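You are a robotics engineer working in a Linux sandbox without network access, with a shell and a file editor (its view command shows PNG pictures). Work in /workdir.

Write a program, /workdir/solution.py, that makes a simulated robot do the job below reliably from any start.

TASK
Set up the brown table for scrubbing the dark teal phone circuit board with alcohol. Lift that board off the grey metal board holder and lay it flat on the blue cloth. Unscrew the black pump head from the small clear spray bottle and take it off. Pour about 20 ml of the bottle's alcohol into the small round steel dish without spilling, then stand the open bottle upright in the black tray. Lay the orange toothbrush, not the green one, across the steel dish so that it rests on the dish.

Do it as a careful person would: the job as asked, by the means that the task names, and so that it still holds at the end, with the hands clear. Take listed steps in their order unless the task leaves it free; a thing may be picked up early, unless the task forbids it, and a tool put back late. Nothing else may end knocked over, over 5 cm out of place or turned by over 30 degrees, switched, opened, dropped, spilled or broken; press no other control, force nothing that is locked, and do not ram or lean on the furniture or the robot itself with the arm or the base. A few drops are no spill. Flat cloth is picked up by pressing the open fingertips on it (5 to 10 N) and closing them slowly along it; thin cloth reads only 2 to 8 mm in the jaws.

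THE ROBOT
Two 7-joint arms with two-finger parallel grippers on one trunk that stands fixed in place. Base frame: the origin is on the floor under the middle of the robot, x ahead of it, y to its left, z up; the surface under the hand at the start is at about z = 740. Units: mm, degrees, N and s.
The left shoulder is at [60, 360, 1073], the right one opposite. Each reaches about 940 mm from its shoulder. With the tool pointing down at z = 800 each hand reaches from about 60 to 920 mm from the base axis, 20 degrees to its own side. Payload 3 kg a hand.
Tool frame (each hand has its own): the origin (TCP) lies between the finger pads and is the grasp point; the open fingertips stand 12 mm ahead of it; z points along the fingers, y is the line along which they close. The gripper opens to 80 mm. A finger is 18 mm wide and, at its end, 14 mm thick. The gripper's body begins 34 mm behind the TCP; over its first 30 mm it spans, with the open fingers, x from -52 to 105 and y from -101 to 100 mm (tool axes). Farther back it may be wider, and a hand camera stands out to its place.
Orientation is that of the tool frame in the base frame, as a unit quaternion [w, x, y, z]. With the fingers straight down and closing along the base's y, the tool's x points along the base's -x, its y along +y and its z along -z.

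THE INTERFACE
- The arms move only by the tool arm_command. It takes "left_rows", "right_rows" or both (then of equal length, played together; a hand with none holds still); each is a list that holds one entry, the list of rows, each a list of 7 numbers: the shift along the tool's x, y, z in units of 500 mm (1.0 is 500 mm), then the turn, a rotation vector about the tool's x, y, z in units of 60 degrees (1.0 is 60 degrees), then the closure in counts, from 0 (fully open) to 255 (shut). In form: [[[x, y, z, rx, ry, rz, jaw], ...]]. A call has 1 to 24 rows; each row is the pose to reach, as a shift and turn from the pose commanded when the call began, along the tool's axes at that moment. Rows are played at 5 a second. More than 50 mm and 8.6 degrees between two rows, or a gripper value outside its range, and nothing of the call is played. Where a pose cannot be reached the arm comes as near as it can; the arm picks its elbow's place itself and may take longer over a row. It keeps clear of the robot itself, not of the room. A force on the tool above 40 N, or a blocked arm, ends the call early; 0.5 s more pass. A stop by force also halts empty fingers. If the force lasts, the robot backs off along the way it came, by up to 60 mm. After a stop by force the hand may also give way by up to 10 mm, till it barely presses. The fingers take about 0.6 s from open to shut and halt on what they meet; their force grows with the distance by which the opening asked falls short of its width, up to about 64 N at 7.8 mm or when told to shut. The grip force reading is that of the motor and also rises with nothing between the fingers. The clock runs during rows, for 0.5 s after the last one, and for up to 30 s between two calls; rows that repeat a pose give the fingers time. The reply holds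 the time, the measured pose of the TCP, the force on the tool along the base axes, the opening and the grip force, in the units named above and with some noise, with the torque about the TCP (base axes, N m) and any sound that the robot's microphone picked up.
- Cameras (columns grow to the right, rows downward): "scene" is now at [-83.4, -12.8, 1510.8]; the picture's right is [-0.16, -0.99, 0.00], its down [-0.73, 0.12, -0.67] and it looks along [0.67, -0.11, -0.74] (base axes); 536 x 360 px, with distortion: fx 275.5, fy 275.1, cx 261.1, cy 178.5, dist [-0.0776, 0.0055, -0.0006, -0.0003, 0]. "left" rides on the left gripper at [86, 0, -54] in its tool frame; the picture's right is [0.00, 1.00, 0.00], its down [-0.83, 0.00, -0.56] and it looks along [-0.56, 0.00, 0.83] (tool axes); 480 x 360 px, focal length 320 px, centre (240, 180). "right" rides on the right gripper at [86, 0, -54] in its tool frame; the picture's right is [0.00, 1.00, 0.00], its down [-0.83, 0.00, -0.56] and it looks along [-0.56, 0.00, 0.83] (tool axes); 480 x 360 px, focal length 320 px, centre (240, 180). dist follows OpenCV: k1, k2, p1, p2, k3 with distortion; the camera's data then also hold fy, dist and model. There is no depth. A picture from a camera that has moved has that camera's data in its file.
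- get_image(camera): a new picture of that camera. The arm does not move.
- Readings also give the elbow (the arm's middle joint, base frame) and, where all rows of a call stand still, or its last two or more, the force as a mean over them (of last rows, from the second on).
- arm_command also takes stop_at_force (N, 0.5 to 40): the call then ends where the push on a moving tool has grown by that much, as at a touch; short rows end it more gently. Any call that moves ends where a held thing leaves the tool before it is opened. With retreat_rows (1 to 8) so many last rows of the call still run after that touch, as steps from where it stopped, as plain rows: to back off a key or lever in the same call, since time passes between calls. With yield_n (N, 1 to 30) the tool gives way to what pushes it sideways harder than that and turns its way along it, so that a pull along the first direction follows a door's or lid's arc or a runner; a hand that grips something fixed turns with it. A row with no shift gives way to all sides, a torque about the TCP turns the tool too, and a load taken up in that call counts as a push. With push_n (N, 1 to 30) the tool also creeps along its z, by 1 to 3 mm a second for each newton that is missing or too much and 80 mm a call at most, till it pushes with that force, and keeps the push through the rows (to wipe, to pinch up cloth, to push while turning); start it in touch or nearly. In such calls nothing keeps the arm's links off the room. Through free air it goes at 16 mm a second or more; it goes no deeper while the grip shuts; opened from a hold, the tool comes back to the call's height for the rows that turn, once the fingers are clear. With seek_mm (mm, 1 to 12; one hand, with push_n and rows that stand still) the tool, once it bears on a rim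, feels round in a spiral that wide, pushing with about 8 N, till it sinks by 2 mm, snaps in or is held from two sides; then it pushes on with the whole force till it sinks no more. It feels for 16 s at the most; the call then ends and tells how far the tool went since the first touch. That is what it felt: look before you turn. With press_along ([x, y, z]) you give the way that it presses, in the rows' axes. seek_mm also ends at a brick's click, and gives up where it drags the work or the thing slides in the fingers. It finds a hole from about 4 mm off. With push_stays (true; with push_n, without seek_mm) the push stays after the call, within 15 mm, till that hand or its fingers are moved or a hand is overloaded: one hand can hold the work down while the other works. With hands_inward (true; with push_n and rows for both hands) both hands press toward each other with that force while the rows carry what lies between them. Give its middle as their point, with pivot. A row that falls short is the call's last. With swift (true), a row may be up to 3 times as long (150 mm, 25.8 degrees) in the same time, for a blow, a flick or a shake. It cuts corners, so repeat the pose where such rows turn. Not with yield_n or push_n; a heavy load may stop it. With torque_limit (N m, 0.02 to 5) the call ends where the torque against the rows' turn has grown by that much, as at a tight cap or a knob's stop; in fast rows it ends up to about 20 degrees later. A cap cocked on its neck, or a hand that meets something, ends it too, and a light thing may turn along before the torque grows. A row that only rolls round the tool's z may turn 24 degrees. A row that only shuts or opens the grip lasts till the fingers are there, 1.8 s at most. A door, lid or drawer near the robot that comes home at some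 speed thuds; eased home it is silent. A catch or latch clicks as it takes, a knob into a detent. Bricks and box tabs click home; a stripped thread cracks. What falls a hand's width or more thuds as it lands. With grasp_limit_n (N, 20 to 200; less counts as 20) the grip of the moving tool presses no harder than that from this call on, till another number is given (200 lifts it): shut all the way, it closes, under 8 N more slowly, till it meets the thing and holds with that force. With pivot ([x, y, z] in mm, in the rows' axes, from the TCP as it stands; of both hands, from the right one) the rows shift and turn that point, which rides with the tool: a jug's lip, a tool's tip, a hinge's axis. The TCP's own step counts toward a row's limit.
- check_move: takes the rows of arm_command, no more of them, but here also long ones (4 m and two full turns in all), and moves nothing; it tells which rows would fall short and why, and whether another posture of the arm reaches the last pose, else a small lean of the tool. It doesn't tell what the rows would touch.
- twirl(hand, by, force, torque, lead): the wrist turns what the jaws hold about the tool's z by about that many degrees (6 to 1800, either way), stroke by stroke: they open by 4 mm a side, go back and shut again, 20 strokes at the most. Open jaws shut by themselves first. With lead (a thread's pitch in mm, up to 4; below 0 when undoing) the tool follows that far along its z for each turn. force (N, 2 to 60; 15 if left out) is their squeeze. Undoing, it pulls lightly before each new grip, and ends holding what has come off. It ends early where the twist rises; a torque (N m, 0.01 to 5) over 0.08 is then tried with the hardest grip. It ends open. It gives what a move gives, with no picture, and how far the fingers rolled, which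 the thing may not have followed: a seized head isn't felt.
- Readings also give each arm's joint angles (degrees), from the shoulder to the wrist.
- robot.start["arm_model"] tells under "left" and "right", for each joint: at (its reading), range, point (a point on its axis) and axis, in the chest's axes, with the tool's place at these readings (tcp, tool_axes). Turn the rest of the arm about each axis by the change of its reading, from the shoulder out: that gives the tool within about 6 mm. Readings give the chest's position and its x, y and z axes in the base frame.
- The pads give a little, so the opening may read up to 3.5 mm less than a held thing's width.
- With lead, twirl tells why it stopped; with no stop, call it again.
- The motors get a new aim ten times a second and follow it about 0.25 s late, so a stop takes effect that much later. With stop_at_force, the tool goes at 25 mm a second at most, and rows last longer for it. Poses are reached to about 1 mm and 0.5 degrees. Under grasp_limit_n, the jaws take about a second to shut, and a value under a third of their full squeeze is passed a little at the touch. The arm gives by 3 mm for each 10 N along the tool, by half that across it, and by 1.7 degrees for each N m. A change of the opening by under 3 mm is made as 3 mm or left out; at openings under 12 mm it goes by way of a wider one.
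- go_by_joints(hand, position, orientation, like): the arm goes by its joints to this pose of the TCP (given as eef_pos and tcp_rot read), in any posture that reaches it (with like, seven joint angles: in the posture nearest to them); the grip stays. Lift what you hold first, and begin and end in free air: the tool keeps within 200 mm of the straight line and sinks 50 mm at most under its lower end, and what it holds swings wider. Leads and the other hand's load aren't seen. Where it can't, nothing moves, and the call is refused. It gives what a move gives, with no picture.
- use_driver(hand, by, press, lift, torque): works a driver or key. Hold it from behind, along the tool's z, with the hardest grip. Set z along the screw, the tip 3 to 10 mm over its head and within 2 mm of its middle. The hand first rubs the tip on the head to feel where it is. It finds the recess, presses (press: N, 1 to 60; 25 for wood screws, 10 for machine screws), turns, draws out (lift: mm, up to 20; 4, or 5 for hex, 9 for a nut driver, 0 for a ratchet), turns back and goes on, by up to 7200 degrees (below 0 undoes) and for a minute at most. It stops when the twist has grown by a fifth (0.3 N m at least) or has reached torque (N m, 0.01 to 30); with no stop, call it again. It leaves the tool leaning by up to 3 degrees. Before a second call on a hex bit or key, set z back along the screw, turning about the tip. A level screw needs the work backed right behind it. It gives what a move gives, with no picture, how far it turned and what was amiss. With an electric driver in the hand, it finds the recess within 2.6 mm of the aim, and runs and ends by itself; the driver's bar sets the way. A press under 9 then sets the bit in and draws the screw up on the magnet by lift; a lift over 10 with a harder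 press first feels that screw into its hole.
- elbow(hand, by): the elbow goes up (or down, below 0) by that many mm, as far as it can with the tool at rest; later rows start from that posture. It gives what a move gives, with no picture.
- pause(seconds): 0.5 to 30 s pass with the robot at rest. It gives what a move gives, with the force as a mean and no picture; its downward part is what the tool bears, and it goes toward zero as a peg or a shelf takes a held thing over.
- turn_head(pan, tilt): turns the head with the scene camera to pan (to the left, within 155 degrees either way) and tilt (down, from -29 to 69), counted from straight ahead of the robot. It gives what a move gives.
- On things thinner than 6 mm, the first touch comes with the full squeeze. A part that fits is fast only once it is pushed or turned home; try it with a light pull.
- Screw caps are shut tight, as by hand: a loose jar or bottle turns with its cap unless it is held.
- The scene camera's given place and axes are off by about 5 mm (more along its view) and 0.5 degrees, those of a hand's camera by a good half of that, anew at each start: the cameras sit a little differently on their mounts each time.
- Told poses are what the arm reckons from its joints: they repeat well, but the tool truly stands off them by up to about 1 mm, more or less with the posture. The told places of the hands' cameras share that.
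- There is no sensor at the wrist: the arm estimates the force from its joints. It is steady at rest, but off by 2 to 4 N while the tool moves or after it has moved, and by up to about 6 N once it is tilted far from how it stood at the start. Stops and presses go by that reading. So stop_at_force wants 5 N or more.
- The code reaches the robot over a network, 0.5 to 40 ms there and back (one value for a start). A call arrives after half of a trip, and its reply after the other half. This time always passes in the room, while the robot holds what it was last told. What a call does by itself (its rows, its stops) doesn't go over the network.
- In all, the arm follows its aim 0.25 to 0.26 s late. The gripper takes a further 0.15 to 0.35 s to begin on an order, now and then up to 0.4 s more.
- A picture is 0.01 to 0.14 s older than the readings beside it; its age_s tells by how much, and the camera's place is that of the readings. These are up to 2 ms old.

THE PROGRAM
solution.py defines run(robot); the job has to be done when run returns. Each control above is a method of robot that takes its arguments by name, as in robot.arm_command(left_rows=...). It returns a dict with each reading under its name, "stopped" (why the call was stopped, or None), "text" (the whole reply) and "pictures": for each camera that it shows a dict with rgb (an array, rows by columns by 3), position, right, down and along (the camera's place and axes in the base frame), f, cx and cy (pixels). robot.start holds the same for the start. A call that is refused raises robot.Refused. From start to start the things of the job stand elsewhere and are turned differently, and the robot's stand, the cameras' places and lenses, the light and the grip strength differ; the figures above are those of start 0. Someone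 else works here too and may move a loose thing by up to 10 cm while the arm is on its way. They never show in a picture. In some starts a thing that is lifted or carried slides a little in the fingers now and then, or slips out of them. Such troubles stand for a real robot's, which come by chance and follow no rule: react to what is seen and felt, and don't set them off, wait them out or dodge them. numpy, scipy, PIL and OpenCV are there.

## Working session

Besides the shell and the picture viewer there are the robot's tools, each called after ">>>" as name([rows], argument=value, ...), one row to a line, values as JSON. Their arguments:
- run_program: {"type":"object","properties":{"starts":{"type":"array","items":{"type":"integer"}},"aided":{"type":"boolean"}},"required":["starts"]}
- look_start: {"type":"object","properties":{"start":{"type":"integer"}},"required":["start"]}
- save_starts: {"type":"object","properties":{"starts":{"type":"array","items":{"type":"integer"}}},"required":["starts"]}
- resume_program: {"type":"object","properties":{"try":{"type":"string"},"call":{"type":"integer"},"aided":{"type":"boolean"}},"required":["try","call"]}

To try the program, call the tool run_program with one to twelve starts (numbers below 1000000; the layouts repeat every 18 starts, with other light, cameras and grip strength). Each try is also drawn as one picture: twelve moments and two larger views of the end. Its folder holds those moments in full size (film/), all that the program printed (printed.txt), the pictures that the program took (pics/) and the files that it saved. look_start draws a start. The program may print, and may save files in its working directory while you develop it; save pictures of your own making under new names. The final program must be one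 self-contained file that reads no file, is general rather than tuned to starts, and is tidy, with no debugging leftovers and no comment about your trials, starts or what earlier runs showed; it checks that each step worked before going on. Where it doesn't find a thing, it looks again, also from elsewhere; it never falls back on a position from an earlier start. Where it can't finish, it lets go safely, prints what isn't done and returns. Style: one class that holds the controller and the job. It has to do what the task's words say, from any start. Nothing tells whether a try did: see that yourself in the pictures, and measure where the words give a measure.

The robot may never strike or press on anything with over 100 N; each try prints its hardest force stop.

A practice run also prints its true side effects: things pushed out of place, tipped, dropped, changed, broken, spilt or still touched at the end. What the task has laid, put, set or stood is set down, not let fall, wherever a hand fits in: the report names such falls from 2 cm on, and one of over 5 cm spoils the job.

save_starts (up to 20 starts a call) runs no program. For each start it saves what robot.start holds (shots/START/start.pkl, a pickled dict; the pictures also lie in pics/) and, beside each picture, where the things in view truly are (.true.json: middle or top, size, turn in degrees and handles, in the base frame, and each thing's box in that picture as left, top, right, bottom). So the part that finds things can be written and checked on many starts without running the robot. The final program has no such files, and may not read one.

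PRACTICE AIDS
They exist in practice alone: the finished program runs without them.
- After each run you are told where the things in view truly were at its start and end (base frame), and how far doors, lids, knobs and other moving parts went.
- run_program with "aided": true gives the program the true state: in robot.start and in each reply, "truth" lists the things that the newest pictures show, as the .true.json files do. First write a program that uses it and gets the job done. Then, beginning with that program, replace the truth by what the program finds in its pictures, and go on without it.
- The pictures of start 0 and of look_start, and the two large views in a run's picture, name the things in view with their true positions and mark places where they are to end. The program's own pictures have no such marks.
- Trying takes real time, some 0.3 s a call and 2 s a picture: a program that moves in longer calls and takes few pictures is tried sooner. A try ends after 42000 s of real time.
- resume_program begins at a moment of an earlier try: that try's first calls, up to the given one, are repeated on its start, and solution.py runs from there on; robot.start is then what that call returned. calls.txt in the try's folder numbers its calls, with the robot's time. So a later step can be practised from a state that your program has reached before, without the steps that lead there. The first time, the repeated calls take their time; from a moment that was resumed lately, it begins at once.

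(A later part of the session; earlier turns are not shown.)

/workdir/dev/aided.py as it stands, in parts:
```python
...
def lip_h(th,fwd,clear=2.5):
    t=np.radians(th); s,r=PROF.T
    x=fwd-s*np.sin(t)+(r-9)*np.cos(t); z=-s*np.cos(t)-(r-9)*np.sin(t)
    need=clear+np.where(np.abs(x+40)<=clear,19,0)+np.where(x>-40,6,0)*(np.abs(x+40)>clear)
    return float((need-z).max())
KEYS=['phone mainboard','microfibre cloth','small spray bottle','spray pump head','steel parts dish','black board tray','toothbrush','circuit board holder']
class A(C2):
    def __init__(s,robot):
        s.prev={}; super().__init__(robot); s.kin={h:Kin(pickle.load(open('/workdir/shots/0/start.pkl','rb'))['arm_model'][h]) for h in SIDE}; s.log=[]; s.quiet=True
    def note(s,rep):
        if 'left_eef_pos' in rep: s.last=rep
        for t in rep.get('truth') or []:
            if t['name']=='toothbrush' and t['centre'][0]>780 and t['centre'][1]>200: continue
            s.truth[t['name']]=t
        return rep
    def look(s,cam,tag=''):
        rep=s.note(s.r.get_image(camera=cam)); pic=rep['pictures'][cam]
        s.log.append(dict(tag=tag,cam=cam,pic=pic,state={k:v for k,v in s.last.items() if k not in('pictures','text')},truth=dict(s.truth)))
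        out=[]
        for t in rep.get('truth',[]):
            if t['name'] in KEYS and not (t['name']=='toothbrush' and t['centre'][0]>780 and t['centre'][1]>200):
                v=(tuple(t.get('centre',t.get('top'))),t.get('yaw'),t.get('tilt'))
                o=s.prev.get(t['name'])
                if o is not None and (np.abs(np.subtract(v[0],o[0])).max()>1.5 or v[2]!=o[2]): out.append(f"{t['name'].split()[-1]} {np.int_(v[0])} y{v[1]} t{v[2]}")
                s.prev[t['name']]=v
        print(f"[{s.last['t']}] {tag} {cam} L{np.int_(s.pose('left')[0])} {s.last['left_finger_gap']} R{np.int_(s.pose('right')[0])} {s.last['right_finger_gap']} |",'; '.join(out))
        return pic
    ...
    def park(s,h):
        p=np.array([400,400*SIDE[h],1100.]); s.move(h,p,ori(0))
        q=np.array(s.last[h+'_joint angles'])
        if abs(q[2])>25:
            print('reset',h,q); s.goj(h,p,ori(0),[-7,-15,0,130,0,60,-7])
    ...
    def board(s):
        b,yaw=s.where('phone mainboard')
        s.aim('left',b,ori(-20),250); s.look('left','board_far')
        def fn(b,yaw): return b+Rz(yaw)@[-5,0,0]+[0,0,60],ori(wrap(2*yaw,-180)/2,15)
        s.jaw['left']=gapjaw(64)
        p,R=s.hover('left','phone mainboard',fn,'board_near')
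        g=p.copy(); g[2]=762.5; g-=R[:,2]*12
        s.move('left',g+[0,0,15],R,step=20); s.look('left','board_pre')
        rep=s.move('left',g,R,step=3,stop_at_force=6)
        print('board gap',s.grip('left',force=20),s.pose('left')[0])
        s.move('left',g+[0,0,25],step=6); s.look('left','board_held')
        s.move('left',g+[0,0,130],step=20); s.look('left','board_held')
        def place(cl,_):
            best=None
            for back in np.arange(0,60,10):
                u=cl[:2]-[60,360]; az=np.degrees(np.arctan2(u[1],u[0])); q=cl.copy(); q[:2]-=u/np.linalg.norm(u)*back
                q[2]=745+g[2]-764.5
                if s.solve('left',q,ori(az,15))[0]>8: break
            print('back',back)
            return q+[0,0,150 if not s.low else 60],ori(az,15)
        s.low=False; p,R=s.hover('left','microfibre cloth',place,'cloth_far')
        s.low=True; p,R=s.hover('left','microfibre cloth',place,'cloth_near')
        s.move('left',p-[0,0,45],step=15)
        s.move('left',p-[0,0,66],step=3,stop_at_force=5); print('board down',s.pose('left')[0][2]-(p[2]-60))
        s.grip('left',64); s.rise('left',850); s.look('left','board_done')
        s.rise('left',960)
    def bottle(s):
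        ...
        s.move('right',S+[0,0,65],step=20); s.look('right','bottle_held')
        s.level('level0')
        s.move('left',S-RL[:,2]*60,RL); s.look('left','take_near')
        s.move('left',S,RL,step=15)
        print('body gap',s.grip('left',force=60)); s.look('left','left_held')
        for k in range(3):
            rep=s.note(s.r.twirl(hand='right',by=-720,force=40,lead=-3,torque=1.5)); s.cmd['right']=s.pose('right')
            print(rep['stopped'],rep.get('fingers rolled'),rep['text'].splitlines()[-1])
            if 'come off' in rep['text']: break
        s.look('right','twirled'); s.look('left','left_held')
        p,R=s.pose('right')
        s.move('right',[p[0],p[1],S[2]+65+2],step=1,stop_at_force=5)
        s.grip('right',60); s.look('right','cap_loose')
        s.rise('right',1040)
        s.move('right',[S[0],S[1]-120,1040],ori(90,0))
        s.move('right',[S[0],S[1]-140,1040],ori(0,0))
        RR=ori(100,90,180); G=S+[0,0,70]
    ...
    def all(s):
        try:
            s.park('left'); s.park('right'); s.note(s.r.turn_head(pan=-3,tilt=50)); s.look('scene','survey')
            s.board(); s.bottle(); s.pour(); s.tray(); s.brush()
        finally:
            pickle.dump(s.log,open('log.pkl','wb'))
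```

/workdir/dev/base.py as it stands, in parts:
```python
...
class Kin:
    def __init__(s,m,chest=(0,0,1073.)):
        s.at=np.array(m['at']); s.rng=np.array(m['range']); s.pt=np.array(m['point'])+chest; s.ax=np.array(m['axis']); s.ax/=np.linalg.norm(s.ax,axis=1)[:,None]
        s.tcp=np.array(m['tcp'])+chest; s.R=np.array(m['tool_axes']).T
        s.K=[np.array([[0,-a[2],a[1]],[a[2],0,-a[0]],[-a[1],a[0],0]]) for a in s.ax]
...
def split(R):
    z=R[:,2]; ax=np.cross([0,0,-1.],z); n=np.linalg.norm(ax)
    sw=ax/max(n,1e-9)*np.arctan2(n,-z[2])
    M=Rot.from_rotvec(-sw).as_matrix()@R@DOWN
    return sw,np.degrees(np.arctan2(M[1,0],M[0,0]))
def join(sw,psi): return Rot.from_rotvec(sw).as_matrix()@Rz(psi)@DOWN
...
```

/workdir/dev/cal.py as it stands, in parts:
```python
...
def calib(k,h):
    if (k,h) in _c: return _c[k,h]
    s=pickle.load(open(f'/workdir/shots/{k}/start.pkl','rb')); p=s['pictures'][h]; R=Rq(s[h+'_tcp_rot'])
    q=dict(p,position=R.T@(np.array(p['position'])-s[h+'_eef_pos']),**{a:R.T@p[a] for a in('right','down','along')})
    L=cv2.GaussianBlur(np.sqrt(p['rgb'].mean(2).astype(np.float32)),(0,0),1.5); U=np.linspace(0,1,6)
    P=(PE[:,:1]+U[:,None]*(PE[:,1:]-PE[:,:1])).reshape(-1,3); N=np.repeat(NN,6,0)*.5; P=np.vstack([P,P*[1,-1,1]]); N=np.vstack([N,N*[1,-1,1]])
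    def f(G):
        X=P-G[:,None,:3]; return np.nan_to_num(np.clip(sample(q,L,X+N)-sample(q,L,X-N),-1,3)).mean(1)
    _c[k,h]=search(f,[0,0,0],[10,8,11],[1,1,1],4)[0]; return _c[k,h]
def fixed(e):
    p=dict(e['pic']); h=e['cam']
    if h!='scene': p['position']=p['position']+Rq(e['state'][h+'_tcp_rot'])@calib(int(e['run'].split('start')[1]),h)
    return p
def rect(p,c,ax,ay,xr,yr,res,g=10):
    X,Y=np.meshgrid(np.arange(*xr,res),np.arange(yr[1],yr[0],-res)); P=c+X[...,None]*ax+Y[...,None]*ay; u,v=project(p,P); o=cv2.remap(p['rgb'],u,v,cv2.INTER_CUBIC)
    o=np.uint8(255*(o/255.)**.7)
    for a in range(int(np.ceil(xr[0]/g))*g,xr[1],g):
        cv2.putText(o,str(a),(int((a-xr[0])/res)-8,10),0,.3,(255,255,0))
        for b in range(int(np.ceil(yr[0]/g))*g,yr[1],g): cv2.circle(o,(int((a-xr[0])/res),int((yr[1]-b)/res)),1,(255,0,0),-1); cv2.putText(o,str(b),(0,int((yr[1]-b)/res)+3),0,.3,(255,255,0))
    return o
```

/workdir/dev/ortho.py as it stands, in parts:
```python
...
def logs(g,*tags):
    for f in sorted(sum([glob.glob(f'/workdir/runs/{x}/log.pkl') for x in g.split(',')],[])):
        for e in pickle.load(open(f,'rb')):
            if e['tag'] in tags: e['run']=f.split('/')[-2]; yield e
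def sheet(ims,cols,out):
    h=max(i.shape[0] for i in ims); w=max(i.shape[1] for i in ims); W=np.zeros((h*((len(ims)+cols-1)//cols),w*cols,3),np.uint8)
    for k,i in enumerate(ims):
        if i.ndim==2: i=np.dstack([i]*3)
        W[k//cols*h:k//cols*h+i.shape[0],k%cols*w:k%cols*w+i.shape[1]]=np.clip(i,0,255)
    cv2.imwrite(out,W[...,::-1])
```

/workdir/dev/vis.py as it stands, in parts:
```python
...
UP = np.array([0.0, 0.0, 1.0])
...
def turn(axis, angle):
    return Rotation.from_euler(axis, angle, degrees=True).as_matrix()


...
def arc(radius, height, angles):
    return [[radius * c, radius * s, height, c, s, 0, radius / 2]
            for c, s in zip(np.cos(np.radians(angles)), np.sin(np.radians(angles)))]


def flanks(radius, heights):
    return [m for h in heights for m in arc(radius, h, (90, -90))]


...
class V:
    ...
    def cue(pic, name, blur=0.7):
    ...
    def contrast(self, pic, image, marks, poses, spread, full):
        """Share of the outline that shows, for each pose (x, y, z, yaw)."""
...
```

View /tmp/a.png

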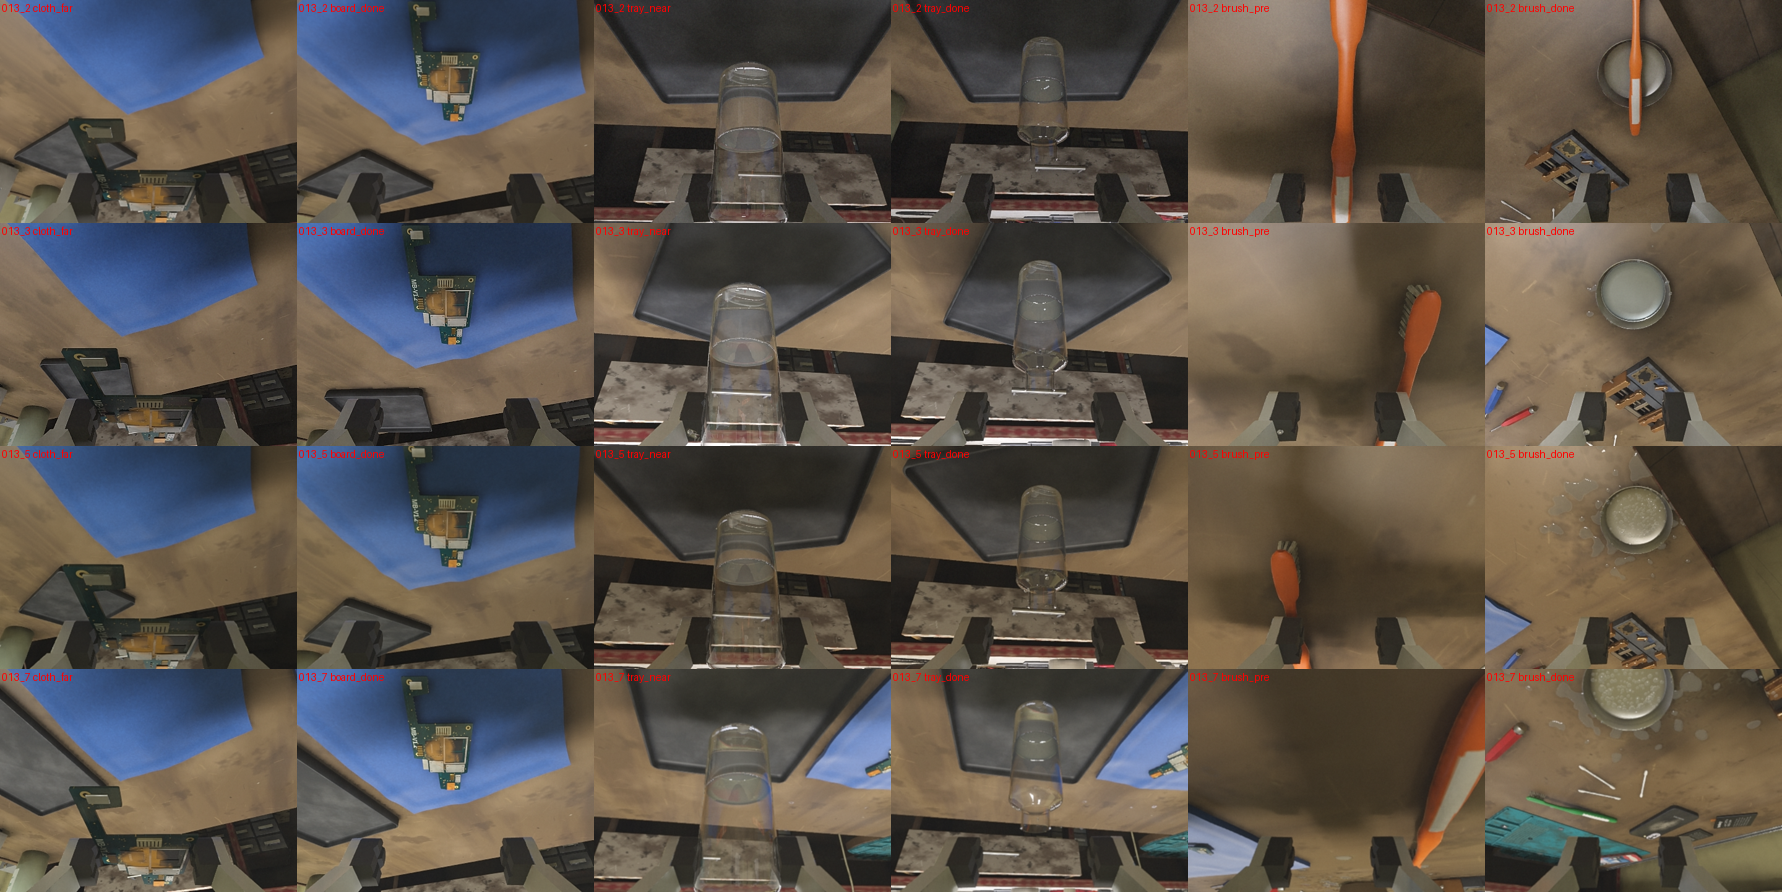

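```bash
cd /workdir/dev; grep -h "brush" ../runs/012_start1/printed.txt ../runs/013_start[26]/printed.txt | cut -c1-170; python3 - <<'EOF'
exec(open('/workdir/dev/cal.py').read()); exec(open('/workdir/dev/vis.py').read())
v=V()
grid = lambda *axes: np.stack(np.meshgrid(*axes), -1).reshape(-1, len(axes)).astype(float)
def body(hs,r=19): return np.array(flanks(r,hs)+[[*m[:3],0,0,-1,2] for m in arc(17,0,range(130,231,10))])
for tag,cue,full in(('level0','black',.25),('level1','black',.25),('tray_done','light',.2)):
  out=[]
  for e in logs('012_start1,013_start*,014*,015*',tag):
    p=fixed(e); foot=np.array(e['truth']['small spray bottle']['centre'])-[0,0,52]
    d=foot-p['position']; yaw=np.degrees(np.arctan2(d[1],d[0])); side=turn('z',yaw)[:,1]
    M=body(range(5,45,4)); M[:,6]=np.minimum(M[:,6],1.0 if cue=='black' else 3)
    G=grid(np.arange(-15,15,.5),np.arange(-15,15,.5)); poses=np.c_[foot+G[:,:1]*side+G[:,1:]*UP,np.full(len(G),yaw)]
    s=v.contrast(p,v.cue(p,cue),M,poses,1.2,full); i=s.argmax()
    out.append(f"{G[i][0]},{G[i][1]}({s[i]:.2f}/{s[np.abs(G-G[i]).max(1)>2.5].max():.2f})")
  print(tag,' '.join(out))
EOF
```

```text
[11.8] board_near left L[621 226 825] 64.0 R[ 400 -399 1100] 80.0 | toothbrush [930 300 748] y-82.0 t0
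[12.8] board_pre left L[620 229 789] 64.0 R[ 400 -399 1100] 80.0 | toothbrush [ 702 -288  748] y52.0 t0; toothbrush [930 300 748] y-82.0 t0
[18.2] board_held left L[620 228 799] 49.6 R[ 400 -399 1100] 80.0 | mainboard [621 220 792] y-90.0 t1; toothbrush [ 702 -288  748] y52.0 t0; toothbrush [930 300 748] y-82
[19.9] board_held left L[620 228 903] 49.6 R[ 400 -399 1100] 80.0 | mainboard [620 220 896] y-90.0 t1; toothbrush [ 702 -288  748] y52.0 t0; toothbrush [930 300 748] y-82
[23.4] cloth_far left L[793 -45 903] 49.6 R[ 400 -399 1100] 80.0 | mainboard [801 -50 896] y-29.0 t1; toothbrush [ 702 -288  748] y52.0 t0; toothbrush [930 300 748] y-82.
[25.3] cloth_near left L[794 -46 814] 49.6 R[ 400 -399 1100] 80.0 | mainboard [802 -51 806] y-29.0 t1; toothbrush [ 702 -288  748] y52.0 t0; toothbrush [930 300 748] y-82
[35.8] board_done left L[794 -47 850] 64.4 R[ 400 -399 1100] 80.0 | mainboard [802 -53 747] y-28.0 t0; toothbrush [ 702 -288  748] y52.0 t0; toothbrush [930 300 748] y-82
[46.3] bottle_far right L[598 187 884] 64.4 R[ 540 -139 1003] 80.0 | toothbrush [ 702 -288  748] y52.0 t0; toothbrush [930 300 748] y-82.0 t0
[48.1] bottle_near right L[598 186 884] 64.4 R[ 600 -129  905] 60.0 | toothbrush [ 702 -288  748] y52.0 t0; toothbrush [930 300 748] y-82.0 t0
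[50.1] bottle_pre right L[598 186 884] 64.4 R[ 600 -128  843] 60.0 | toothbrush [ 702 -288  748] y52.0 t0; toothbrush [930 300 748] y-82.0 t0
[54.4] bottle_held right L[598 186 884] 64.4 R[ 599 -128  873] 24.1 | bottle [ 600 -129  823] y-90.0 t0; toothbrush [ 702 -288  748] y52.0 t0; head [ 600 -129  831] y-90.
[56.4] bottle_held right L[598 186 884] 64.4 R[559 -29 950] 24.1 | bottle [560 -30 899] y-90.0 t0; toothbrush [ 702 -288  748] y52.0 t0; head [560 -30 907] y-90.0 t0; too
[57.9] level0 left L[576  53 934] 64.4 R[560 -34 951] 24.1 | bottle [561 -34 900] y-90.0 t1; toothbrush [ 702 -288  748] y52.0 t0; head [561 -34 908] y-90.0 t1
[59.5] level0b left L[578  80 886] 64.4 R[559 -30 950] 24.1 | bottle [560 -30 899] y-90.0 t0; head [560 -30 907] y-90.0 t0; toothbrush [930 300 748] y-82.0 t0
[60.6] take_near left L[570  29 884] 64.4 R[559 -30 950] 24.1 | toothbrush [ 702 -288  748] y52.0 t0
[161.2] dish_left left L[739 141 874] 36.1 R[ 398 -398 1100] 50.2 | bottle [729 134 884] y-125.0 t50; toothbrush [930 300 748] y-82.0 t0
[163.0] dish_left2 left L[707 129 804] 36.1 R[ 398 -398 1100] 50.2 | bottle [696 123 812] y-127.0 t59; toothbrush [ 702 -288  748] y52.0 t0; toothbrush [930 300 748] y-82
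[163.0] pour scene L[707 129 804] 36.1 R[ 398 -398 1100] 50.2 | toothbrush [ 702 -288  748] y52.0 t0; toothbrush [930 300 748] y-82.0 t0
[170.4] poured left L[700 125 772] 35.9 R[ 398 -398 1100] 50.2 | bottle [688 118 777] y-118.0 t69; toothbrush [ 702 -288  748] y52.0 t0; toothbrush [930 300 748] y-82.0 t
[180.0] left_held left L[558 -28 883] 35.9 R[ 398 -398 1100] 50.2 | bottle [558 -30 899] y-88.0 t1; toothbrush [ 702 -288  748] y52.0 t0
[195.9] level1b left L[579  83 893] 79.6 R[559 -29 945] 17.9 | bottle [557 -30 890] y-87.0 t0; toothbrush [930 300 748] y-82.0 t0
[205.9] tray_far right L[ 400  399 1099] 79.6 R[ 651 -494  937] 17.9 | bottle [ 649 -495  882] y-90.0 t1; toothbrush [ 702 -288  748] y52.0 t0
[215.5] brush_far right L[ 401  399 1099] 79.6 R[ 631 -300  925] 54.9 | 
[217.5] brush_near right L[ 401  399 1099] 79.6 R[ 695 -297  823] 40.9 | 
[218.8] brush_pre right L[ 401  399 1099] 79.6 R[ 694 -297  768] 40.9 | 
brush gap 12.3 [ 695.4 -297.6  753.9]
[224.6] brush_held right L[ 401  399 1099] 79.6 R[ 694 -297  779] 12.3 | toothbrush [ 702 -288  773] y52.0 t0
[226.5] brush_held right L[ 401  399 1099] 79.6 R[ 694 -297  900] 12.3 | toothbrush [ 702 -288  895] y52.0 t0
[229.1] brushdish_far right L[ 400  399 1099] 79.6 R[621  79 901] 12.3 | toothbrush [631  87 896] y38.0 t0
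[230.0] brushdish_near right L[ 400  399 1100] 79.6 R[621  79 823] 12.3 | toothbrush [630  87 817] y38.0 t0; toothbrush [930 300 748] y-82.0 t0
brush down 16.299999999999955
[237.8] brush_done right L[ 401  399 1099] 79.6 R[620  78 899] 30.2 | toothbrush [631  87 761] y38.0 t6
[201.8] brush_far right L[ 399  399 1102] 79.6 R[ 357 -277  926] 54.7 | 
[203.2] brush_near right L[ 399  398 1102] 79.6 R[ 440 -260  824] 39.8 | 
[204.3] brush_pre right L[ 399  399 1102] 79.6 R[ 439 -260  769] 39.8 | 
brush gap 12.2 [ 439.7 -260.6  754.2]
[209.7] brush_held right L[ 400  398 1101] 79.6 R[ 439 -261  779] 12.2 | toothbrush [ 430 -264  773] y-161.0 t0
[211.6] brush_held right L[ 400  399 1101] 79.6 R[ 439 -260  901] 12.2 | toothbrush [ 430 -264  895] y-160.0 t0
[214.5] brushdish_far right L[ 399  399 1101] 79.6 R[417 159 902] 12.2 | toothbrush [411 151 896] y-125.0 t0
[215.4] brushdish_near right L[ 400  399 1102] 79.6 R[418 158 823] 12.2 | toothbrush [412 150 817] y-125.0 t0
brush down 16.899999999999977
[222.8] brush_done right L[ 400  399 1101] 79.6 R[419 161 900] 30.3 | toothbrush [412 150 761] y-125.0 t6
[219.1] brush_far right L[ 400  402 1097] 80.0 R[ 445 -192  924] 54.9 | 
[222.5] brush_near right L[ 399  402 1097] 80.0 R[ 520 -191  823] 39.6 | 
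[223.7] brush_pre right L[ 399  402 1098] 80.0 R[ 519 -192  767] 39.6 | 
brush gap 12.4 [ 520.3 -191.5  753.1]
[229.6] brush_held right L[ 399  402 1097] 80.0 R[ 519 -191  777] 12.4 | toothbrush [ 518 -179  773] y102.0 t0
[231.6] brush_held right L[ 399  401 1097] 80.0 R[ 519 -192  899] 12.4 | toothbrush [ 517 -180  894] y102.0 t0
[234.0] brushdish_far right L[ 399  401 1098] 80.0 R[516 163 903] 12.4 | toothbrush [525 173 899] y49.0 t1
[234.9] brushdish_near right L[ 399  401 1098] 80.0 R[515 164 824] 12.4 | toothbrush [524 174 819] y49.0 t1
brush down 14.100000000000023
[243.1] brush_done right L[ 400  401 1098] 80.0 R[516 163 901] 30.3 | toothbrush [525 175 761] y49.0 t6
level0 0.0,6.0(0.91/0.72) 0.5,-3.0(0.95/0.94) 0.5,-11.5(0.95/0.94) -0.5,-3.5(0.93/0.92) -0.5,-13.0(0.93/0.93) 1.0,3.0(0.93/0.93) 0.5,-10.5(0.95/0.94) 0.0,3.5(0.92/0.91) -0.5,-9.5(0.93/0.93) 0.0,-2.5(0.93/0.93) 0.0,-10.5(0.96/0.95) -1.5,-5.0(0.93/0.92) -1.5,-13.0(0.94/0.93)
level1 0.5,5.5(0.87/0.73) 0.0,1.5(0.93/0.92) 0.5,-9.0(0.94/0.94) 0.0,-6.5(0.92/0.90) 0.0,-1.0(0.90/0.88) 1.0,3.0(0.92/0.92) 1.0,-8.5(0.95/0.94) -0.5,1.0(0.92/0.91) 0.0,-9.5(0.94/0.94) 1.0,-3.5(0.94/0.93) 1.0,-12.5(0.95/0.94) -2.0,-5.5(0.93/0.92) -1.0,-13.0(0.93/0.93) -0.5,2.0(0.80/0.76) 0.0,5.5(0.79/0.76)
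tray_done 7.5,3.5(0.27/0.25) 0.0,-2.0(0.70/0.59) 1.0,-0.5(0.77/0.65) -0.5,0.0(0.60/0.46) 0.0,-0.5(0.75/0.60) -0.5,-2.5(0.66/0.60) 0.0,0.5(0.42/0.38)
```

```bash
cd /workdir/dev; python3 - <<'EOF'
exec(open('/workdir/dev/cal.py').read()); exec(open('/workdir/dev/vis.py').read())
ims=[]
for e in logs('013_start[2457]','level0','level1','tray_done'):
    p=fixed(e); foot=np.array(e['truth']['small spray bottle']['centre'])-[0,0,52]
    d=foot-p['position']; yaw=np.degrees(np.arctan2(d[1],d[0])); side=turn('z',yaw)[:,1]
    ims.append(rect(p,foot,-side,UP,(-30,30),(-20,70),.35))
sheet(ims,10,'/tmp/a.png')
for e in logs('013_start2','brush_far','brush_done'): print(e['truth']['toothbrush'])
EOF
ls ../runs/013_start2/film; python3 -c "
from PIL import Image
import glob
f=sorted(glob.glob('/workdir/runs/013_start2/film/*'))
print([(x.split('/')[-1],Image.open(x).size) for x in f][-3:])"
```

```text
{'name': 'toothbrush', 'centre': [429.0, -263.0, 748.0], 'size': [179.0, 15.0, 16.0], 'yaw': -160.0, 'tilt': 0, 'foot_top_z': [740.0, 756.0]}
{'name': 'toothbrush', 'centre': [412.0, 150.0, 761.0], 'size': [179.0, 15.0, 16.0], 'yaw': -125.0, 'tilt': 6, 'foot_top_z': [747.0, 776.0]}
00_0s.png
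01_11s.png
02_23s.png
03_42s.png
04_94s.png
05_112s.png
06_125s.png
07_143s.png
08_160s.png
09_190s.png
10_214s.png
11_228s.png
[('09_190s.png', (640, 400)), ('10_214s.png', (640, 400)), ('11_228s.png', (640, 400))]
```

View /tmp/a.png

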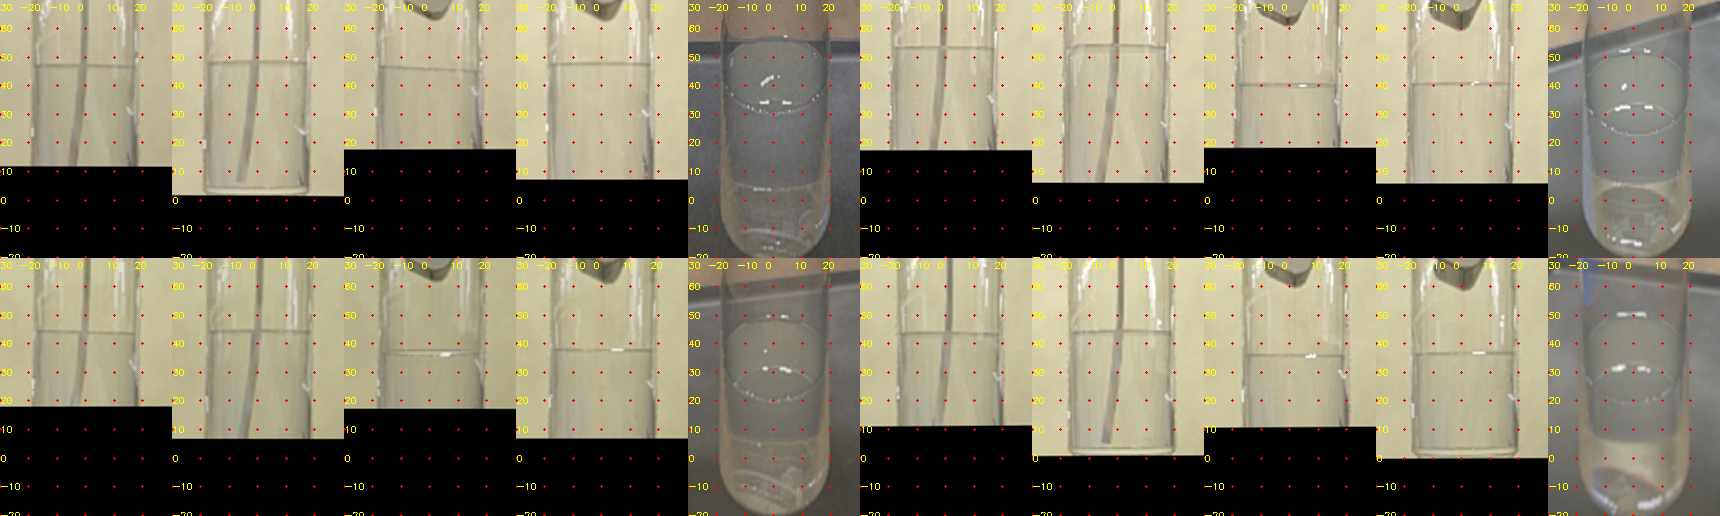

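```bash
mkdir -p /workdir/dev && cat > /workdir/dev/job.py <<'EOF'
"""Set the table up for scrubbing a phone board with alcohol.

Lengths are in mm and angles in degrees. Poses are 4 x 4 matrices in the base frame. A thing's own frame lies at
the middle of its foot, with z up.
"""
from collections import namedtuple

import cv2
import numpy as np
from numpy.linalg import inv, norm
from scipy.ndimage import distance_transform_edt, gaussian_filter1d
from scipy.spatial.transform import Rotation


def shift(x=0.0, y=0.0, z=0.0):
    pose = np.eye(4)
    pose[:3, 3] = x, y, z
    return pose


def spin(x=0.0, y=0.0, z=0.0):
    """A turn given as a rotation vector."""
    pose = np.eye(4)
    pose[:3, :3] = cv2.Rodrigues(np.radians([x, y, z]))[0]
    return pose


def facing(bearing, tilt=0.0):
    """The tool pointing down, then raised by tilt toward the bearing. Its camera looks that way too."""
    return spin(z=bearing) @ spin(y=180 - tilt)


def turn_of(pose):
    return Rotation.from_matrix(pose[:3, :3]).as_rotvec(degrees=True)


def bearing_of(vector):
    return np.degrees(np.arctan2(vector[1], vector[0]))


def wrap(angle, middle=0.0):
    return (angle - middle + 180) % 360 - 180 + middle


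def apply(pose, points):
    return np.asarray(points, float)[..., :3] @ pose[:3, :3].T + pose[:3, 3]


def grid(*axes):
    return np.stack(np.meshgrid(*axes, indexing="ij"), -1).reshape(-1, len(axes)).astype(float)


def edge(a, b, count, depth=9):
    """Marks along a straight edge. A mark is a point, the outward normal there and the thing's depth behind it."""
    a, b = np.array(a, float), np.array(b, float)
    normal = np.cross(b - a, UP) / norm(b - a)
    return [[*(a + (b - a) * (k + 0.5) / count), *normal, depth] for k in range(count)]


def box(length, width, height):
    corners = [(x * length / 2, y * width / 2, height) for x, y in ((1, 1), (-1, 1), (-1, -1), (1, -1), (1, 1))]
    return [mark for a, b in zip(corners, corners[1:]) for mark in edge(a, b, 10)]


def arc(radius, height, angles, depth=6):
    """Marks on a round thing that is seen along its x."""
    return [[radius * c, radius * s, height, c, s, 0, depth]
            for c, s in zip(np.cos(np.radians(angles)), np.sin(np.radians(angles)))]


def flanks(radius, heights, depth):
    return [mark for height in heights for mark in arc(radius, height, (90, -90), depth)]


TABLE = 740.0
UP = np.array([0.0, 0.0, 1.0])
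SIDE = {"left": 1, "right": -1}
WANTED_ML = 20.0
ML_PER_MM = 1.0

# The table is mapped in cells; what is not bare counts as clutter or, if it is large, as an appliance.
CELL = 4
MAP_X, MAP_Y = np.arange(200, 1100, CELL), np.arange(-680, 760, CELL)
CLUTTER_HEIGHT, APPLIANCE_HEIGHT = 26, 135

# Outlines by which the things are recognised.
BOARD = [mark for a, b, count, depth in (
    ((-23, 24), (-23, -17), 8, 2), ((-24, -18), (-46, -18), 4, 3), ((-58, -25), (-22, -25), 7, 3),
    ((-46, -18), (-47, -8), 2, 2), ((-47, -8), (-58, -8), 2, 2), ((-10, 10), (-10, 23), 3, 5),
    ((-12, 25), (-22, 25), 2, 7), ((-5, -16), (-10, -4), 3, 7), ((35, -4), (59, -1), 6, 4),
    ((34.5, 7), (34.5, -3), 3, 7), ((60, 6), (50, 6), 3, 3), ((-12, -4), (-20, -4), 3, 6))
    for mark in edge((*a, 0), (*b, 0), count, depth)]
BRUSH_HALF_WIDTH = (-89, -83, -70, -40, -12, 2, 20, 50, 66, 82, 89), (2, 5, 6.5, 7, 6, 7, 4.5, 3.2, 5.6, 5.8, 2)
BRUSH = [[x, side * half, 9 + x / 30, 0, side, 0, 1.2 if -73 < x < -11 else half]
         for x in range(-84, 85, 8) for half in [np.interp(x, *BRUSH_HALF_WIDTH)] for side in (1, -1)]
BRUSH += [[x, y, z, way, 0, 0, 8]
          for x, z, way in ((-89, 6, -1), (-71, 11, 1), (-13, 13, -1), (89, 13, 1)) for y in (-2, -1, 0, 1, 2)]
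CAP = (flanks(12.3, (98, 102, 106, 109), 6) + flanks(6.6, (124, 127, 130), 3)
       + arc(6.6, 131, range(-60, 61, 24), 3) + arc(12.3, 95, range(110, 251, 20)))
BODY = flanks(19, range(5, 45, 4), 3) + [[*mark[:3], 0, 0, -1, 2] for mark in arc(17, 0, range(130, 231, 10))]

# Cue: the colour that sets it off, by how much. Period: the turn after which it looks the same (0 if round).
Look = namedtuple("Look", "marks cue contrast period heights least")
LOOKS = {
    "board": Look(BOARD, "teal", 0.25, 360, (25.5, 4), 0.5),
    "cloth": Look(box(186, 186, 4), "blue", 0.7, 90, (0,), 0.5),
    "bottle": Look(CAP, "black", 0.6, 0, (0,), 0.7),
    "open bottle": Look(BODY, "light", 0.15, 0, (4,), 0.3),
    "dish": Look(arc(40, 19, range(0, 360, 8)), "grey", 0.2, 0, (0,), 0.4),
    "tray": Look(box(150, 190, 10), "black", 0.5, 180, (0,), 0.5),
    "brush": Look(BRUSH, "orange", 0.4, 360, (0,), 0.5),
}

# Things that are carried: the points that bound them, their width in the jaws, the squeeze, how they rest.
Cargo = namedtuple("Cargo", "points width force rest")
CARGO = {
    "board": Cargo(grid((-59, 0, 59), (-25, 25), [0]), 49.5, 20, shift(z=4)),
    "bottle": Cargo(np.array([m[:3] for z in (0, 40, 80, 104) for m in arc(19, z, range(0, 360, 30))]), 37, 40,
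                    shift(z=-2)),
    "pump head": Cargo(grid((-12, 12), (-12, 12), range(10, 140, 25)), 24, 30,
                       shift(z=13.5) @ spin(z=20) @ spin(y=-90) @ spin(z=-20) @ shift(z=-108)),
    "brush": Cargo(grid(range(-90, 91, 30), (-7, 7), (0, 16)), 12.3, 25, shift()),
}
Load = namedtuple("Load", "name grasp")

# The hand as spheres (x, y, z, radius) in the tool frame, and the point that its camera has in the middle.
HAND = np.array([[0, 28, 3, 9], [0, -28, 3, 9], [0, 33, -20, 12], [0, -33, -20, 12], [-35, 0, -55, 22],
                 [88, 0, -58, 25], [0, 0, -140, 58], [0, 0, -220, 65]] + [[0, y, -62, 30] for y in (-75, -38, 0, 38, 75)])
SIGHT = np.array([-33.0, 0.0, 188.0])

# The hands work on the bottle in the air between them; these grasps are given in the bottle's frame.
STATION = shift(560, -30, TABLE + 107) @ spin(z=-100)
BODY_GRASP = shift(z=38) @ facing(0, 90)
SHOULDER_GRASP = shift(z=76) @ facing(180, 25)
HEAD_GRASP = shift(z=103) @ facing(90)
COLLAR_GRASP = shift(z=108) @ facing(200, 90) @ spin(z=180)
STANDBY = {"left": shift(560, 300, 1000) @ facing(-90, 30), "right": shift(520, -260, 1030) @ facing(30)}


class Job:
    """Controller, sight and steps of the job. A RuntimeError stands for a trouble after which a step is retried."""

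    def __init__(self, robot):
        self.robot = robot
        self.state = robot.start
        self.jaws = {hand: 0.0 for hand in SIDE}
        self.load = {hand: None for hand in SIDE}
        self.parked = {hand: False for hand in SIDE}
        self.mount = {hand: self.calibrate(hand) for hand in SIDE}
        self.known = {}
        self.overview = self.bare = self.top = self.tall = None
        self.full_level = self.level = None

    # ---- The arms

    def pose(self, hand):
        w, x, y, z = self.state[hand + "_tcp_rot"]
        pose = shift(*self.state[hand + "_eef_pos"])
        pose[:3, :3] = Rotation.from_quat([x, y, z, w]).as_matrix()
        return pose

    def gap(self, hand):
        return self.state[hand + "_finger_gap"]

    @staticmethod
    def outward(hand, pose):
        """Bearing of a pose as seen from the shoulder."""
        return bearing_of(pose[:2, 3] - (60, 360 * SIDE[hand]))

    def coordinates(self, hand, pose, wrist=-45.0):
        """Position, lean and twist of a tool pose; the twist is wound so that the last joint is near `wrist`."""
        axis = np.cross(-UP, pose[:3, 2])
        lean = axis / max(norm(axis), 1e-9) * np.degrees(np.arctan2(norm(axis), -pose[2, 2]))
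        twist = bearing_of(-(spin(*-lean) @ pose)[:2, 0])
        return np.r_[pose[:3, 3], lean, wrap(twist, self.outward(hand, pose) + SIDE[hand] * wrist)]

    @staticmethod
    def compose(coordinates):
        return shift(*coordinates[:3]) @ spin(*coordinates[3:6]) @ facing(coordinates[6])

    def chain(self, hand, joints):
        """The tool's pose at these joint angles, and how it moves with each of them."""
        model = self.robot.start["arm_model"][hand]
        frame, points, axes = shift(*self.state["chest position"]), [], []
        for point, axis, angle in zip(np.array(model["point"]), np.array(model["axis"]), joints - model["at"]):
            points.append(apply(frame, point))
            axes.append(frame[:3, :3] @ axis)
            frame = frame @ shift(*point) @ spin(*axis * angle) @ shift(*-point)
        tool = shift(*model["tcp"])
        tool[:3, :3] = np.transpose(model["tool_axes"])
        tool = frame @ tool
        return tool, np.hstack([np.cross(axes, tool[:3, 3] - points) / 300, axes]).T

    def posture(self, hand, pose):
        """Elbow-up joint angles for a pose, and how far they stay from their limits (below 0: out of reach)."""
        low, high = np.transpose(self.robot.start["arm_model"][hand]["range"])
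        goal, outward = self.coordinates(hand, pose), self.outward(hand, pose)
        joints = usual = np.array([-SIDE[hand] * outward, 25, 0, 115, 0, 40, SIDE[hand] * (goal[6] - outward)])
        for share in (0.5, 1.0):
            aim = self.compose(goal * [1, 1, 1, share, share, share, 1])
            for count in range(20):
                tool, jacobian = self.chain(hand, joints)
                error = np.r_[(aim - tool)[:3, 3] / 300, np.radians(turn_of(aim @ inv(tool)))]
                solver = jacobian.T @ inv(jacobian @ jacobian.T + 1e-3 * np.eye(6))
                ease = 0.05 * np.radians(usual - joints) - 0.3 * ((2 * joints - low - high) / (high - low)) ** 11
                step = solver @ error + (count < 13) * (ease - solver @ jacobian @ ease)
                step *= 0.3 / max(np.abs(step).max(), 0.3)
                joints = np.clip(joints + np.degrees(step), low + 3, high - 3)
        margin = min((joints - low).min(), (high - joints).min(), joints[3] - 30)
        return joints, margin if norm(error) < 0.004 else -1.0

    def play(self, hand, poses, **options):
        """Take the tool through poses. True if a touch that was asked for ended the move."""
        self.parked[hand] = False
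        for first in range(0, len(poses), 24):
            part = poses[first:first + 24]
            steps = inv(self.pose(hand)) @ np.array(part)
            rows = [np.r_[step[:3, 3] / 500, turn_of(step) / 60, self.jaws[hand]].tolist() for step in steps]
            self.state = self.robot.arm_command(**{hand + "_rows": [rows]}, **options)
            stopped = self.state["stopped"]
            if stopped and self.load[hand]:
                self.wait(1)
            self.check_holds()
            if stopped and "stop_at_force" in options:
                return True
            miss = inv(part[-1]) @ self.pose(hand)
            if stopped or norm(miss[:3, 3]) > 8 or norm(turn_of(miss)) > 4:
                raise RuntimeError(f"the {hand} hand fell short: {stopped or 'out of reach'}")
        return False

    def move(self, hand, pose, step=30, turn=6, **options):
        """A straight move, by at most `step` and `turn` a row."""
        here = self.pose(hand)
        start = self.coordinates(hand, here, self.state[hand + "_joint angles"][6])
        way = self.coordinates(hand, pose) - start
        if norm(turn_of(inv(here) @ pose)) < 30:
            way[6] = wrap(way[6])
        count = int(max(norm(way[:3]) / step, (norm(way[3:6]) + abs(way[6])) / turn)) + 1
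        return self.play(hand, [self.compose(start + way * (k + 1) / count) for k in range(count)], **options)

    def rise(self, hand, height):
        pose = self.pose(hand)
        if height > pose[2, 3] + 3:
            self.move(hand, shift(z=height - pose[2, 3]) @ pose, step=20)

    def swing(self, hand, pose):
        """A move by the joints, high over the table, that ends with the elbow up."""
        x, y, z, w = Rotation.from_matrix(pose[:3, :3]).as_quat().tolist()
        self.state = self.robot.go_by_joints(hand=hand, position=pose[:3, 3].tolist(), orientation=[w, x, y, z],
                                             like=self.posture(hand, pose)[0].tolist())
        self.parked[hand] = False
        if self.state["stopped"]:
            raise RuntimeError(f"the {hand} arm was stopped: {self.state['stopped']}")

    def travel(self, hand, pose):
        """Go up, across and down to a pose."""
        if self.parked[hand]:
            self.swing(hand, shift(z=max(1000 - pose[2, 3], 0)) @ pose)
        else:
            self.rise(hand, pose[2, 3])
            self.move(hand, shift(z=max(self.pose(hand)[2, 3] - pose[2, 3], 0)) @ pose)
        if self.pose(hand)[2, 3] > pose[2, 3] + 1:
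            self.move(hand, pose, step=20)

    def park(self, hand):
        """Take an empty hand out of the way of the other one and of the head camera."""
        if not self.parked[hand]:
            self.rise(hand, 1000)
            inside = 250 - SIDE[hand] * self.pose(hand)[1, 3]
            if inside > 0 and any(self.load.values()):
                self.move(hand, shift(y=SIDE[hand] * inside) @ self.pose(hand))
            self.swing(hand, shift(390, 490 * SIDE[hand], 1100) @ facing(0))
            self.parked[hand] = True

    def lower(self, hand, pose):
        """Go down gently to a pose or a touch; a lone stop may be noise. Gives the height that is left."""
        left = np.inf
        for force in (5, 8, 12):
            touched = self.move(hand, pose, step=2.5, stop_at_force=force)
            before, left = left, self.pose(hand)[2, 3] - pose[2, 3]
            if not touched or left < 3 or before - left < 2:
                break
        return left

    def wait(self, seconds):
        self.state = self.robot.pause(seconds=seconds)

    def set_jaws(self, hand, opening, **options):
        self.jaws[hand] = 255 * (1 - min(opening, 80) / 80)
        self.state = self.robot.arm_command(**{hand + "_rows": [[[0.0] * 6 + [self.jaws[hand]]] * 3]}, **options)

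    def release(self, hand, opening):
        self.load[hand] = None
        self.set_jaws(hand, opening)

    def grip(self, hand, name, grasp, width=None, force=None):
        """Shut the jaws on a thing, and open them again if what they meet is not as wide as it."""
        opening = self.gap(hand)
        self.set_jaws(hand, 0, grasp_limit_n=force or CARGO[name].force)
        if abs(self.gap(hand) - (width or CARGO[name].width)) > 3.5:
            self.release(hand, opening)
            raise RuntimeError(f"the {hand} hand missed the {name}")
        self.load[hand] = Load(name, grasp)

    def check_holds(self):
        for hand, load in self.load.items():
            if load and self.gap(hand) < 4:
                self.load[hand] = None
                raise RuntimeError(f"the {load.name} slipped out of the {hand} hand")

    # ---- Pictures

    @staticmethod
    def project(picture, points):
        ray = np.asarray(points, np.float32) - np.float32(picture["position"])
        depth = np.maximum(ray @ np.float32(picture["along"]), 1)
        x, y = ray @ np.float32(picture["right"]) / depth, ray @ np.float32(picture["down"]) / depth
        if "dist" in picture:
            k1, k2, p1, p2, k3 = np.float32(picture["dist"])
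            r = np.minimum(x * x + y * y, 3)
            gain = 1 + r * (k1 + r * (k2 + r * k3))
            x, y = (x * gain + 2 * p1 * x * y + p2 * (r + 2 * x * x), y * gain + p1 * (r + 2 * y * y) + 2 * p2 * x * y)
        return (np.float32(picture["cx"] + picture["f"] * x - 0.5),
                np.float32(picture["cy"] + picture.get("fy", picture["f"]) * y - 0.5))

    def sample(self, picture, image, points):
        """Values of an image at a two-dimensional array of points in space; NaN where they are out of view."""
        return cv2.remap(image, *self.project(picture, points), cv2.INTER_LINEAR, borderValue=[np.nan] * 3)

    def calibrate(self, hand):
        """How far a hand's camera sits off its told place (tool axes), from the edges of the open fingers."""
        picture, tool = self.state["pictures"][hand], self.pose(hand)
        image = cv2.GaussianBlur(np.sqrt(np.float32(picture["rgb"]).mean(2)), (0, 0), 1.5)
        edges = np.array([[7.7, 2.5, 10, 7.7, 7, 10, 0, 0, 0.5], [7.7, 9.9, -5, 7.7, 9.9, 8, 0, 0.5, 0],
                          [4.7, 7.2, -6.85, -5.3, 7.2, -6.85, 0, 0.5, 0]])
        points = np.vstack(np.linspace(edges[:, :3], edges[:, 3:6], 6)) + (0, self.gap(hand) / 2, 0)
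        normals = np.tile(edges[:, 6:], (6, 1))
        points, normals = (np.vstack([half, half * (1, -1, 1)]) for half in (points, normals))
        offset = np.zeros(3)
        for size, count in ((1, 10), (0.5, 2), (0.25, 2), (0.125, 2)):
            trials = offset + size * grid(*[np.arange(-count, count + 1)] * 3)
            outer, inner = (self.sample(picture, image, apply(tool, points + way * normals - trials[:, None]))
                            for way in (1, -1))
            offset = trials[np.nan_to_num(np.clip(outer - inner, -1, 3)).mean(1).argmax()]
        return offset

    def look(self, camera):
        """A new picture; from a hand, with its camera's true place and a mask of the fingers and their load."""
        picture = dict(self.robot.get_image(camera=camera)["pictures"][camera])
        picture["hidden"] = np.zeros(picture["rgb"].shape[:2], np.uint8)
        if camera in SIDE:
            tool, load = self.pose(camera), self.load[camera]
            picture["position"] = picture["position"] + tool[:3, :3] @ self.mount[camera]
            finger = grid((-10, 10), (0, 13), (13, -20)) + (0, self.gap(camera) / 2, 0)
            finger[3::4, 1] += 12
            shapes = [apply(tool, finger * (1, side, 1)) for side in (1, -1)]
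            if load:
                shapes.append(apply(tool @ inv(load.grasp), CARGO[load.name].points))
            for points in shapes:
                hull = cv2.convexHull(np.int32(np.clip(np.transpose(self.project(picture, points)), -5000, 5000)))
                cv2.fillConvexPoly(picture["hidden"], hull, 1)
                cv2.polylines(picture["hidden"], [hull], True, 1, 10)
        return picture

    @staticmethod
    def cue(picture, colour):
        """An image that is high where the colour shows, whatever the light."""
        r, g, b = cv2.split(np.log(cv2.GaussianBlur(np.float32(picture["rgb"]), (0, 0), 0.7) + 10))
        image = {"teal": np.minimum(g - r, g - b + 0.3), "blue": b - np.maximum(r, g),
                 "black": -g - 0.7 * np.abs(b - r), "grey": np.minimum(b - r, 0.1) + g - r,
                 "orange": np.minimum(r - b, 1.8 * (g - b)), "light": g, "dark": -g}[colour]
        image[picture["hidden"] > 0] = np.nan
        return image

    def match(self, picture, image, look, places, spread):
        """For each place (x, y, z, yaw), the share of the outline across which the cue falls as it should."""
        marks = np.array(look.marks)
        point, normal = marks[:, :3], marks[:, 3:6]
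        x, y, z = np.float32(np.vstack([point - normal * np.minimum(marks[:, 6:], spread), point + normal * spread])).T
        scores = []
        for part in np.array_split(np.float32(places), len(places) // 8000 + 1):
            yaw = part[:, 3:] if look.period else bearing_of((part[:, :3] - picture["position"]).T)[:, None]
            c, s = np.float32(np.cos(np.radians(yaw))), np.float32(np.sin(np.radians(yaw)))
            points = np.stack([c * x - s * y, s * x + c * y, z + 0 * c], -1) + part[:, None, :3]
            inner, outer = np.split(self.sample(picture, image, points), 2, axis=1)
            step = np.tanh(1.5 * np.maximum((inner - outer) / look.contrast, -0.2))
            scores.append(np.nansum(step, 1) / np.maximum(np.isfinite(step).sum(1), 0.4 * len(marks)))
        return np.concatenate(scores)

    def candidates(self, name, picture, places):
        """The few best fits (score, pose) of a thing that begin at some of these places, the best one first."""
        look = LOOKS[name]
        image = self.cue(picture, look.cue)
        scores, fits = self.match(picture, image, look, places, 1.3 * CELL), []
        while len(fits) < 5 and scores.max() > 0:
            best = places[scores.argmax()]
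            scores[norm(places[:, :3] - best[:3], axis=1) < 14] = 0
            pixel = norm(best[:3] - picture["position"]) / picture["f"]
            least_spread = max(1.7 * pixel, 3 if name in ("cloth", "tray") else 1.3)
            for size in (2, 1, 0.5, 0.25):
                steps = size * np.arange(-3, 4)
                trials = best + grid(steps, steps, [0], steps if look.period else [0])
                values = self.match(picture, image, look, trials, max(2.6 * size, least_spread))
                best = trials[values.argmax()]
            fits.append((values.max(), shift(*best[:3]) @ spin(z=best[3])))
        return sorted(fits, key=lambda fit: -fit[0])

    def search(self, name, picture, cells):
        """Fits of a thing anywhere on these map cells, at any turn and each height at which it may lie."""
        look = LOOKS[name]
        if name in ("cloth", "tray"):
            cells = cells & (MAP_X % (2 * CELL) == 0)[:, None] & (MAP_Y % (2 * CELL) == 0)
        places = []
        for height in look.heights:
            points = grid(MAP_X, MAP_Y, [TABLE + height]).reshape(*cells.shape, 3)
            likely = cells
            if look.period == 360:
                cue = self.sample(picture, self.cue(picture, look.cue), points + 4 * UP)
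                lit = np.nan_to_num(cue - np.median(cue[np.isfinite(cue)])) > 0.5 * look.contrast
                likely = cells & (cv2.dilate(np.uint8(lit), np.ones((9, 9))) > 0)
            places += [np.insert(points[likely], 3, yaw, axis=1) for yaw in range(0, max(look.period, 1), 6)]
        places = np.vstack(places)
        return self.candidates(name, picture, places) if len(places) else []

    @staticmethod
    def cells_near(pose, radius):
        return np.hypot(MAP_X[:, None] - pose[0, 3], MAP_Y - pose[1, 3]) < radius

    @staticmethod
    def accept(name, fits):
        return fits[0][1] if fits and fits[0][0] > LOOKS[name].least else None

    def confirm(self, name, picture, pose, reach=4):
        """The exact pose of a thing that should show close to this one, or None."""
        steps = np.arange(-reach, reach + 1, 2)
        turns = np.arange(-reach, reach + 1, 4) if LOOKS[name].period else [0]
        places = np.r_[pose[:3, 3], bearing_of(pose[:2, 0])] + grid(steps, steps, [0], turns)
        return self.accept(name, self.candidates(name, picture, places))

    # ---- The table

    def survey(self):
        """Clear the head camera's view, and map where the table is bare, cluttered or built up."""
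        for hand in SIDE:
            self.park(hand)
        if self.overview is None:
            self.state = self.robot.turn_head(pan=-3, tilt=50)
        self.overview = self.look("scene")
        points = grid(MAP_X, MAP_Y, [TABLE]).reshape(len(MAP_X), -1, 3)
        colours = self.sample(self.overview, np.float32(self.overview["rgb"]), points)
        r, g, b = cv2.split(np.log(cv2.GaussianBlur(colours, (0, 0), 0.8) + 10))
        middle = self.cells_near(shift(650), 280)
        brown = np.all([np.abs(value - np.nanmedian(value[middle])) < limit
                        for value, limit in ((r - b, 0.16), (r - g, 0.09), (g, 0.45))], axis=0)
        labels = cv2.connectedComponents(np.uint8(self.opened(brown, 8)))[1]
        self.bare = labels == np.bincount(labels[middle & (labels > 0)], minlength=1).argmax()
        self.top = np.maximum.accumulate(~self.opened(~self.bare, 55), axis=0)
        built = self.top & ~self.bare
        for name in ("cloth", "tray"):
            pose = self.accept(name, self.search(name, self.overview, self.top))
            if pose is not None:
                self.known.setdefault(name, pose)
                built &= ~self.footprint(apply(pose, LOOKS[name].marks), 15)
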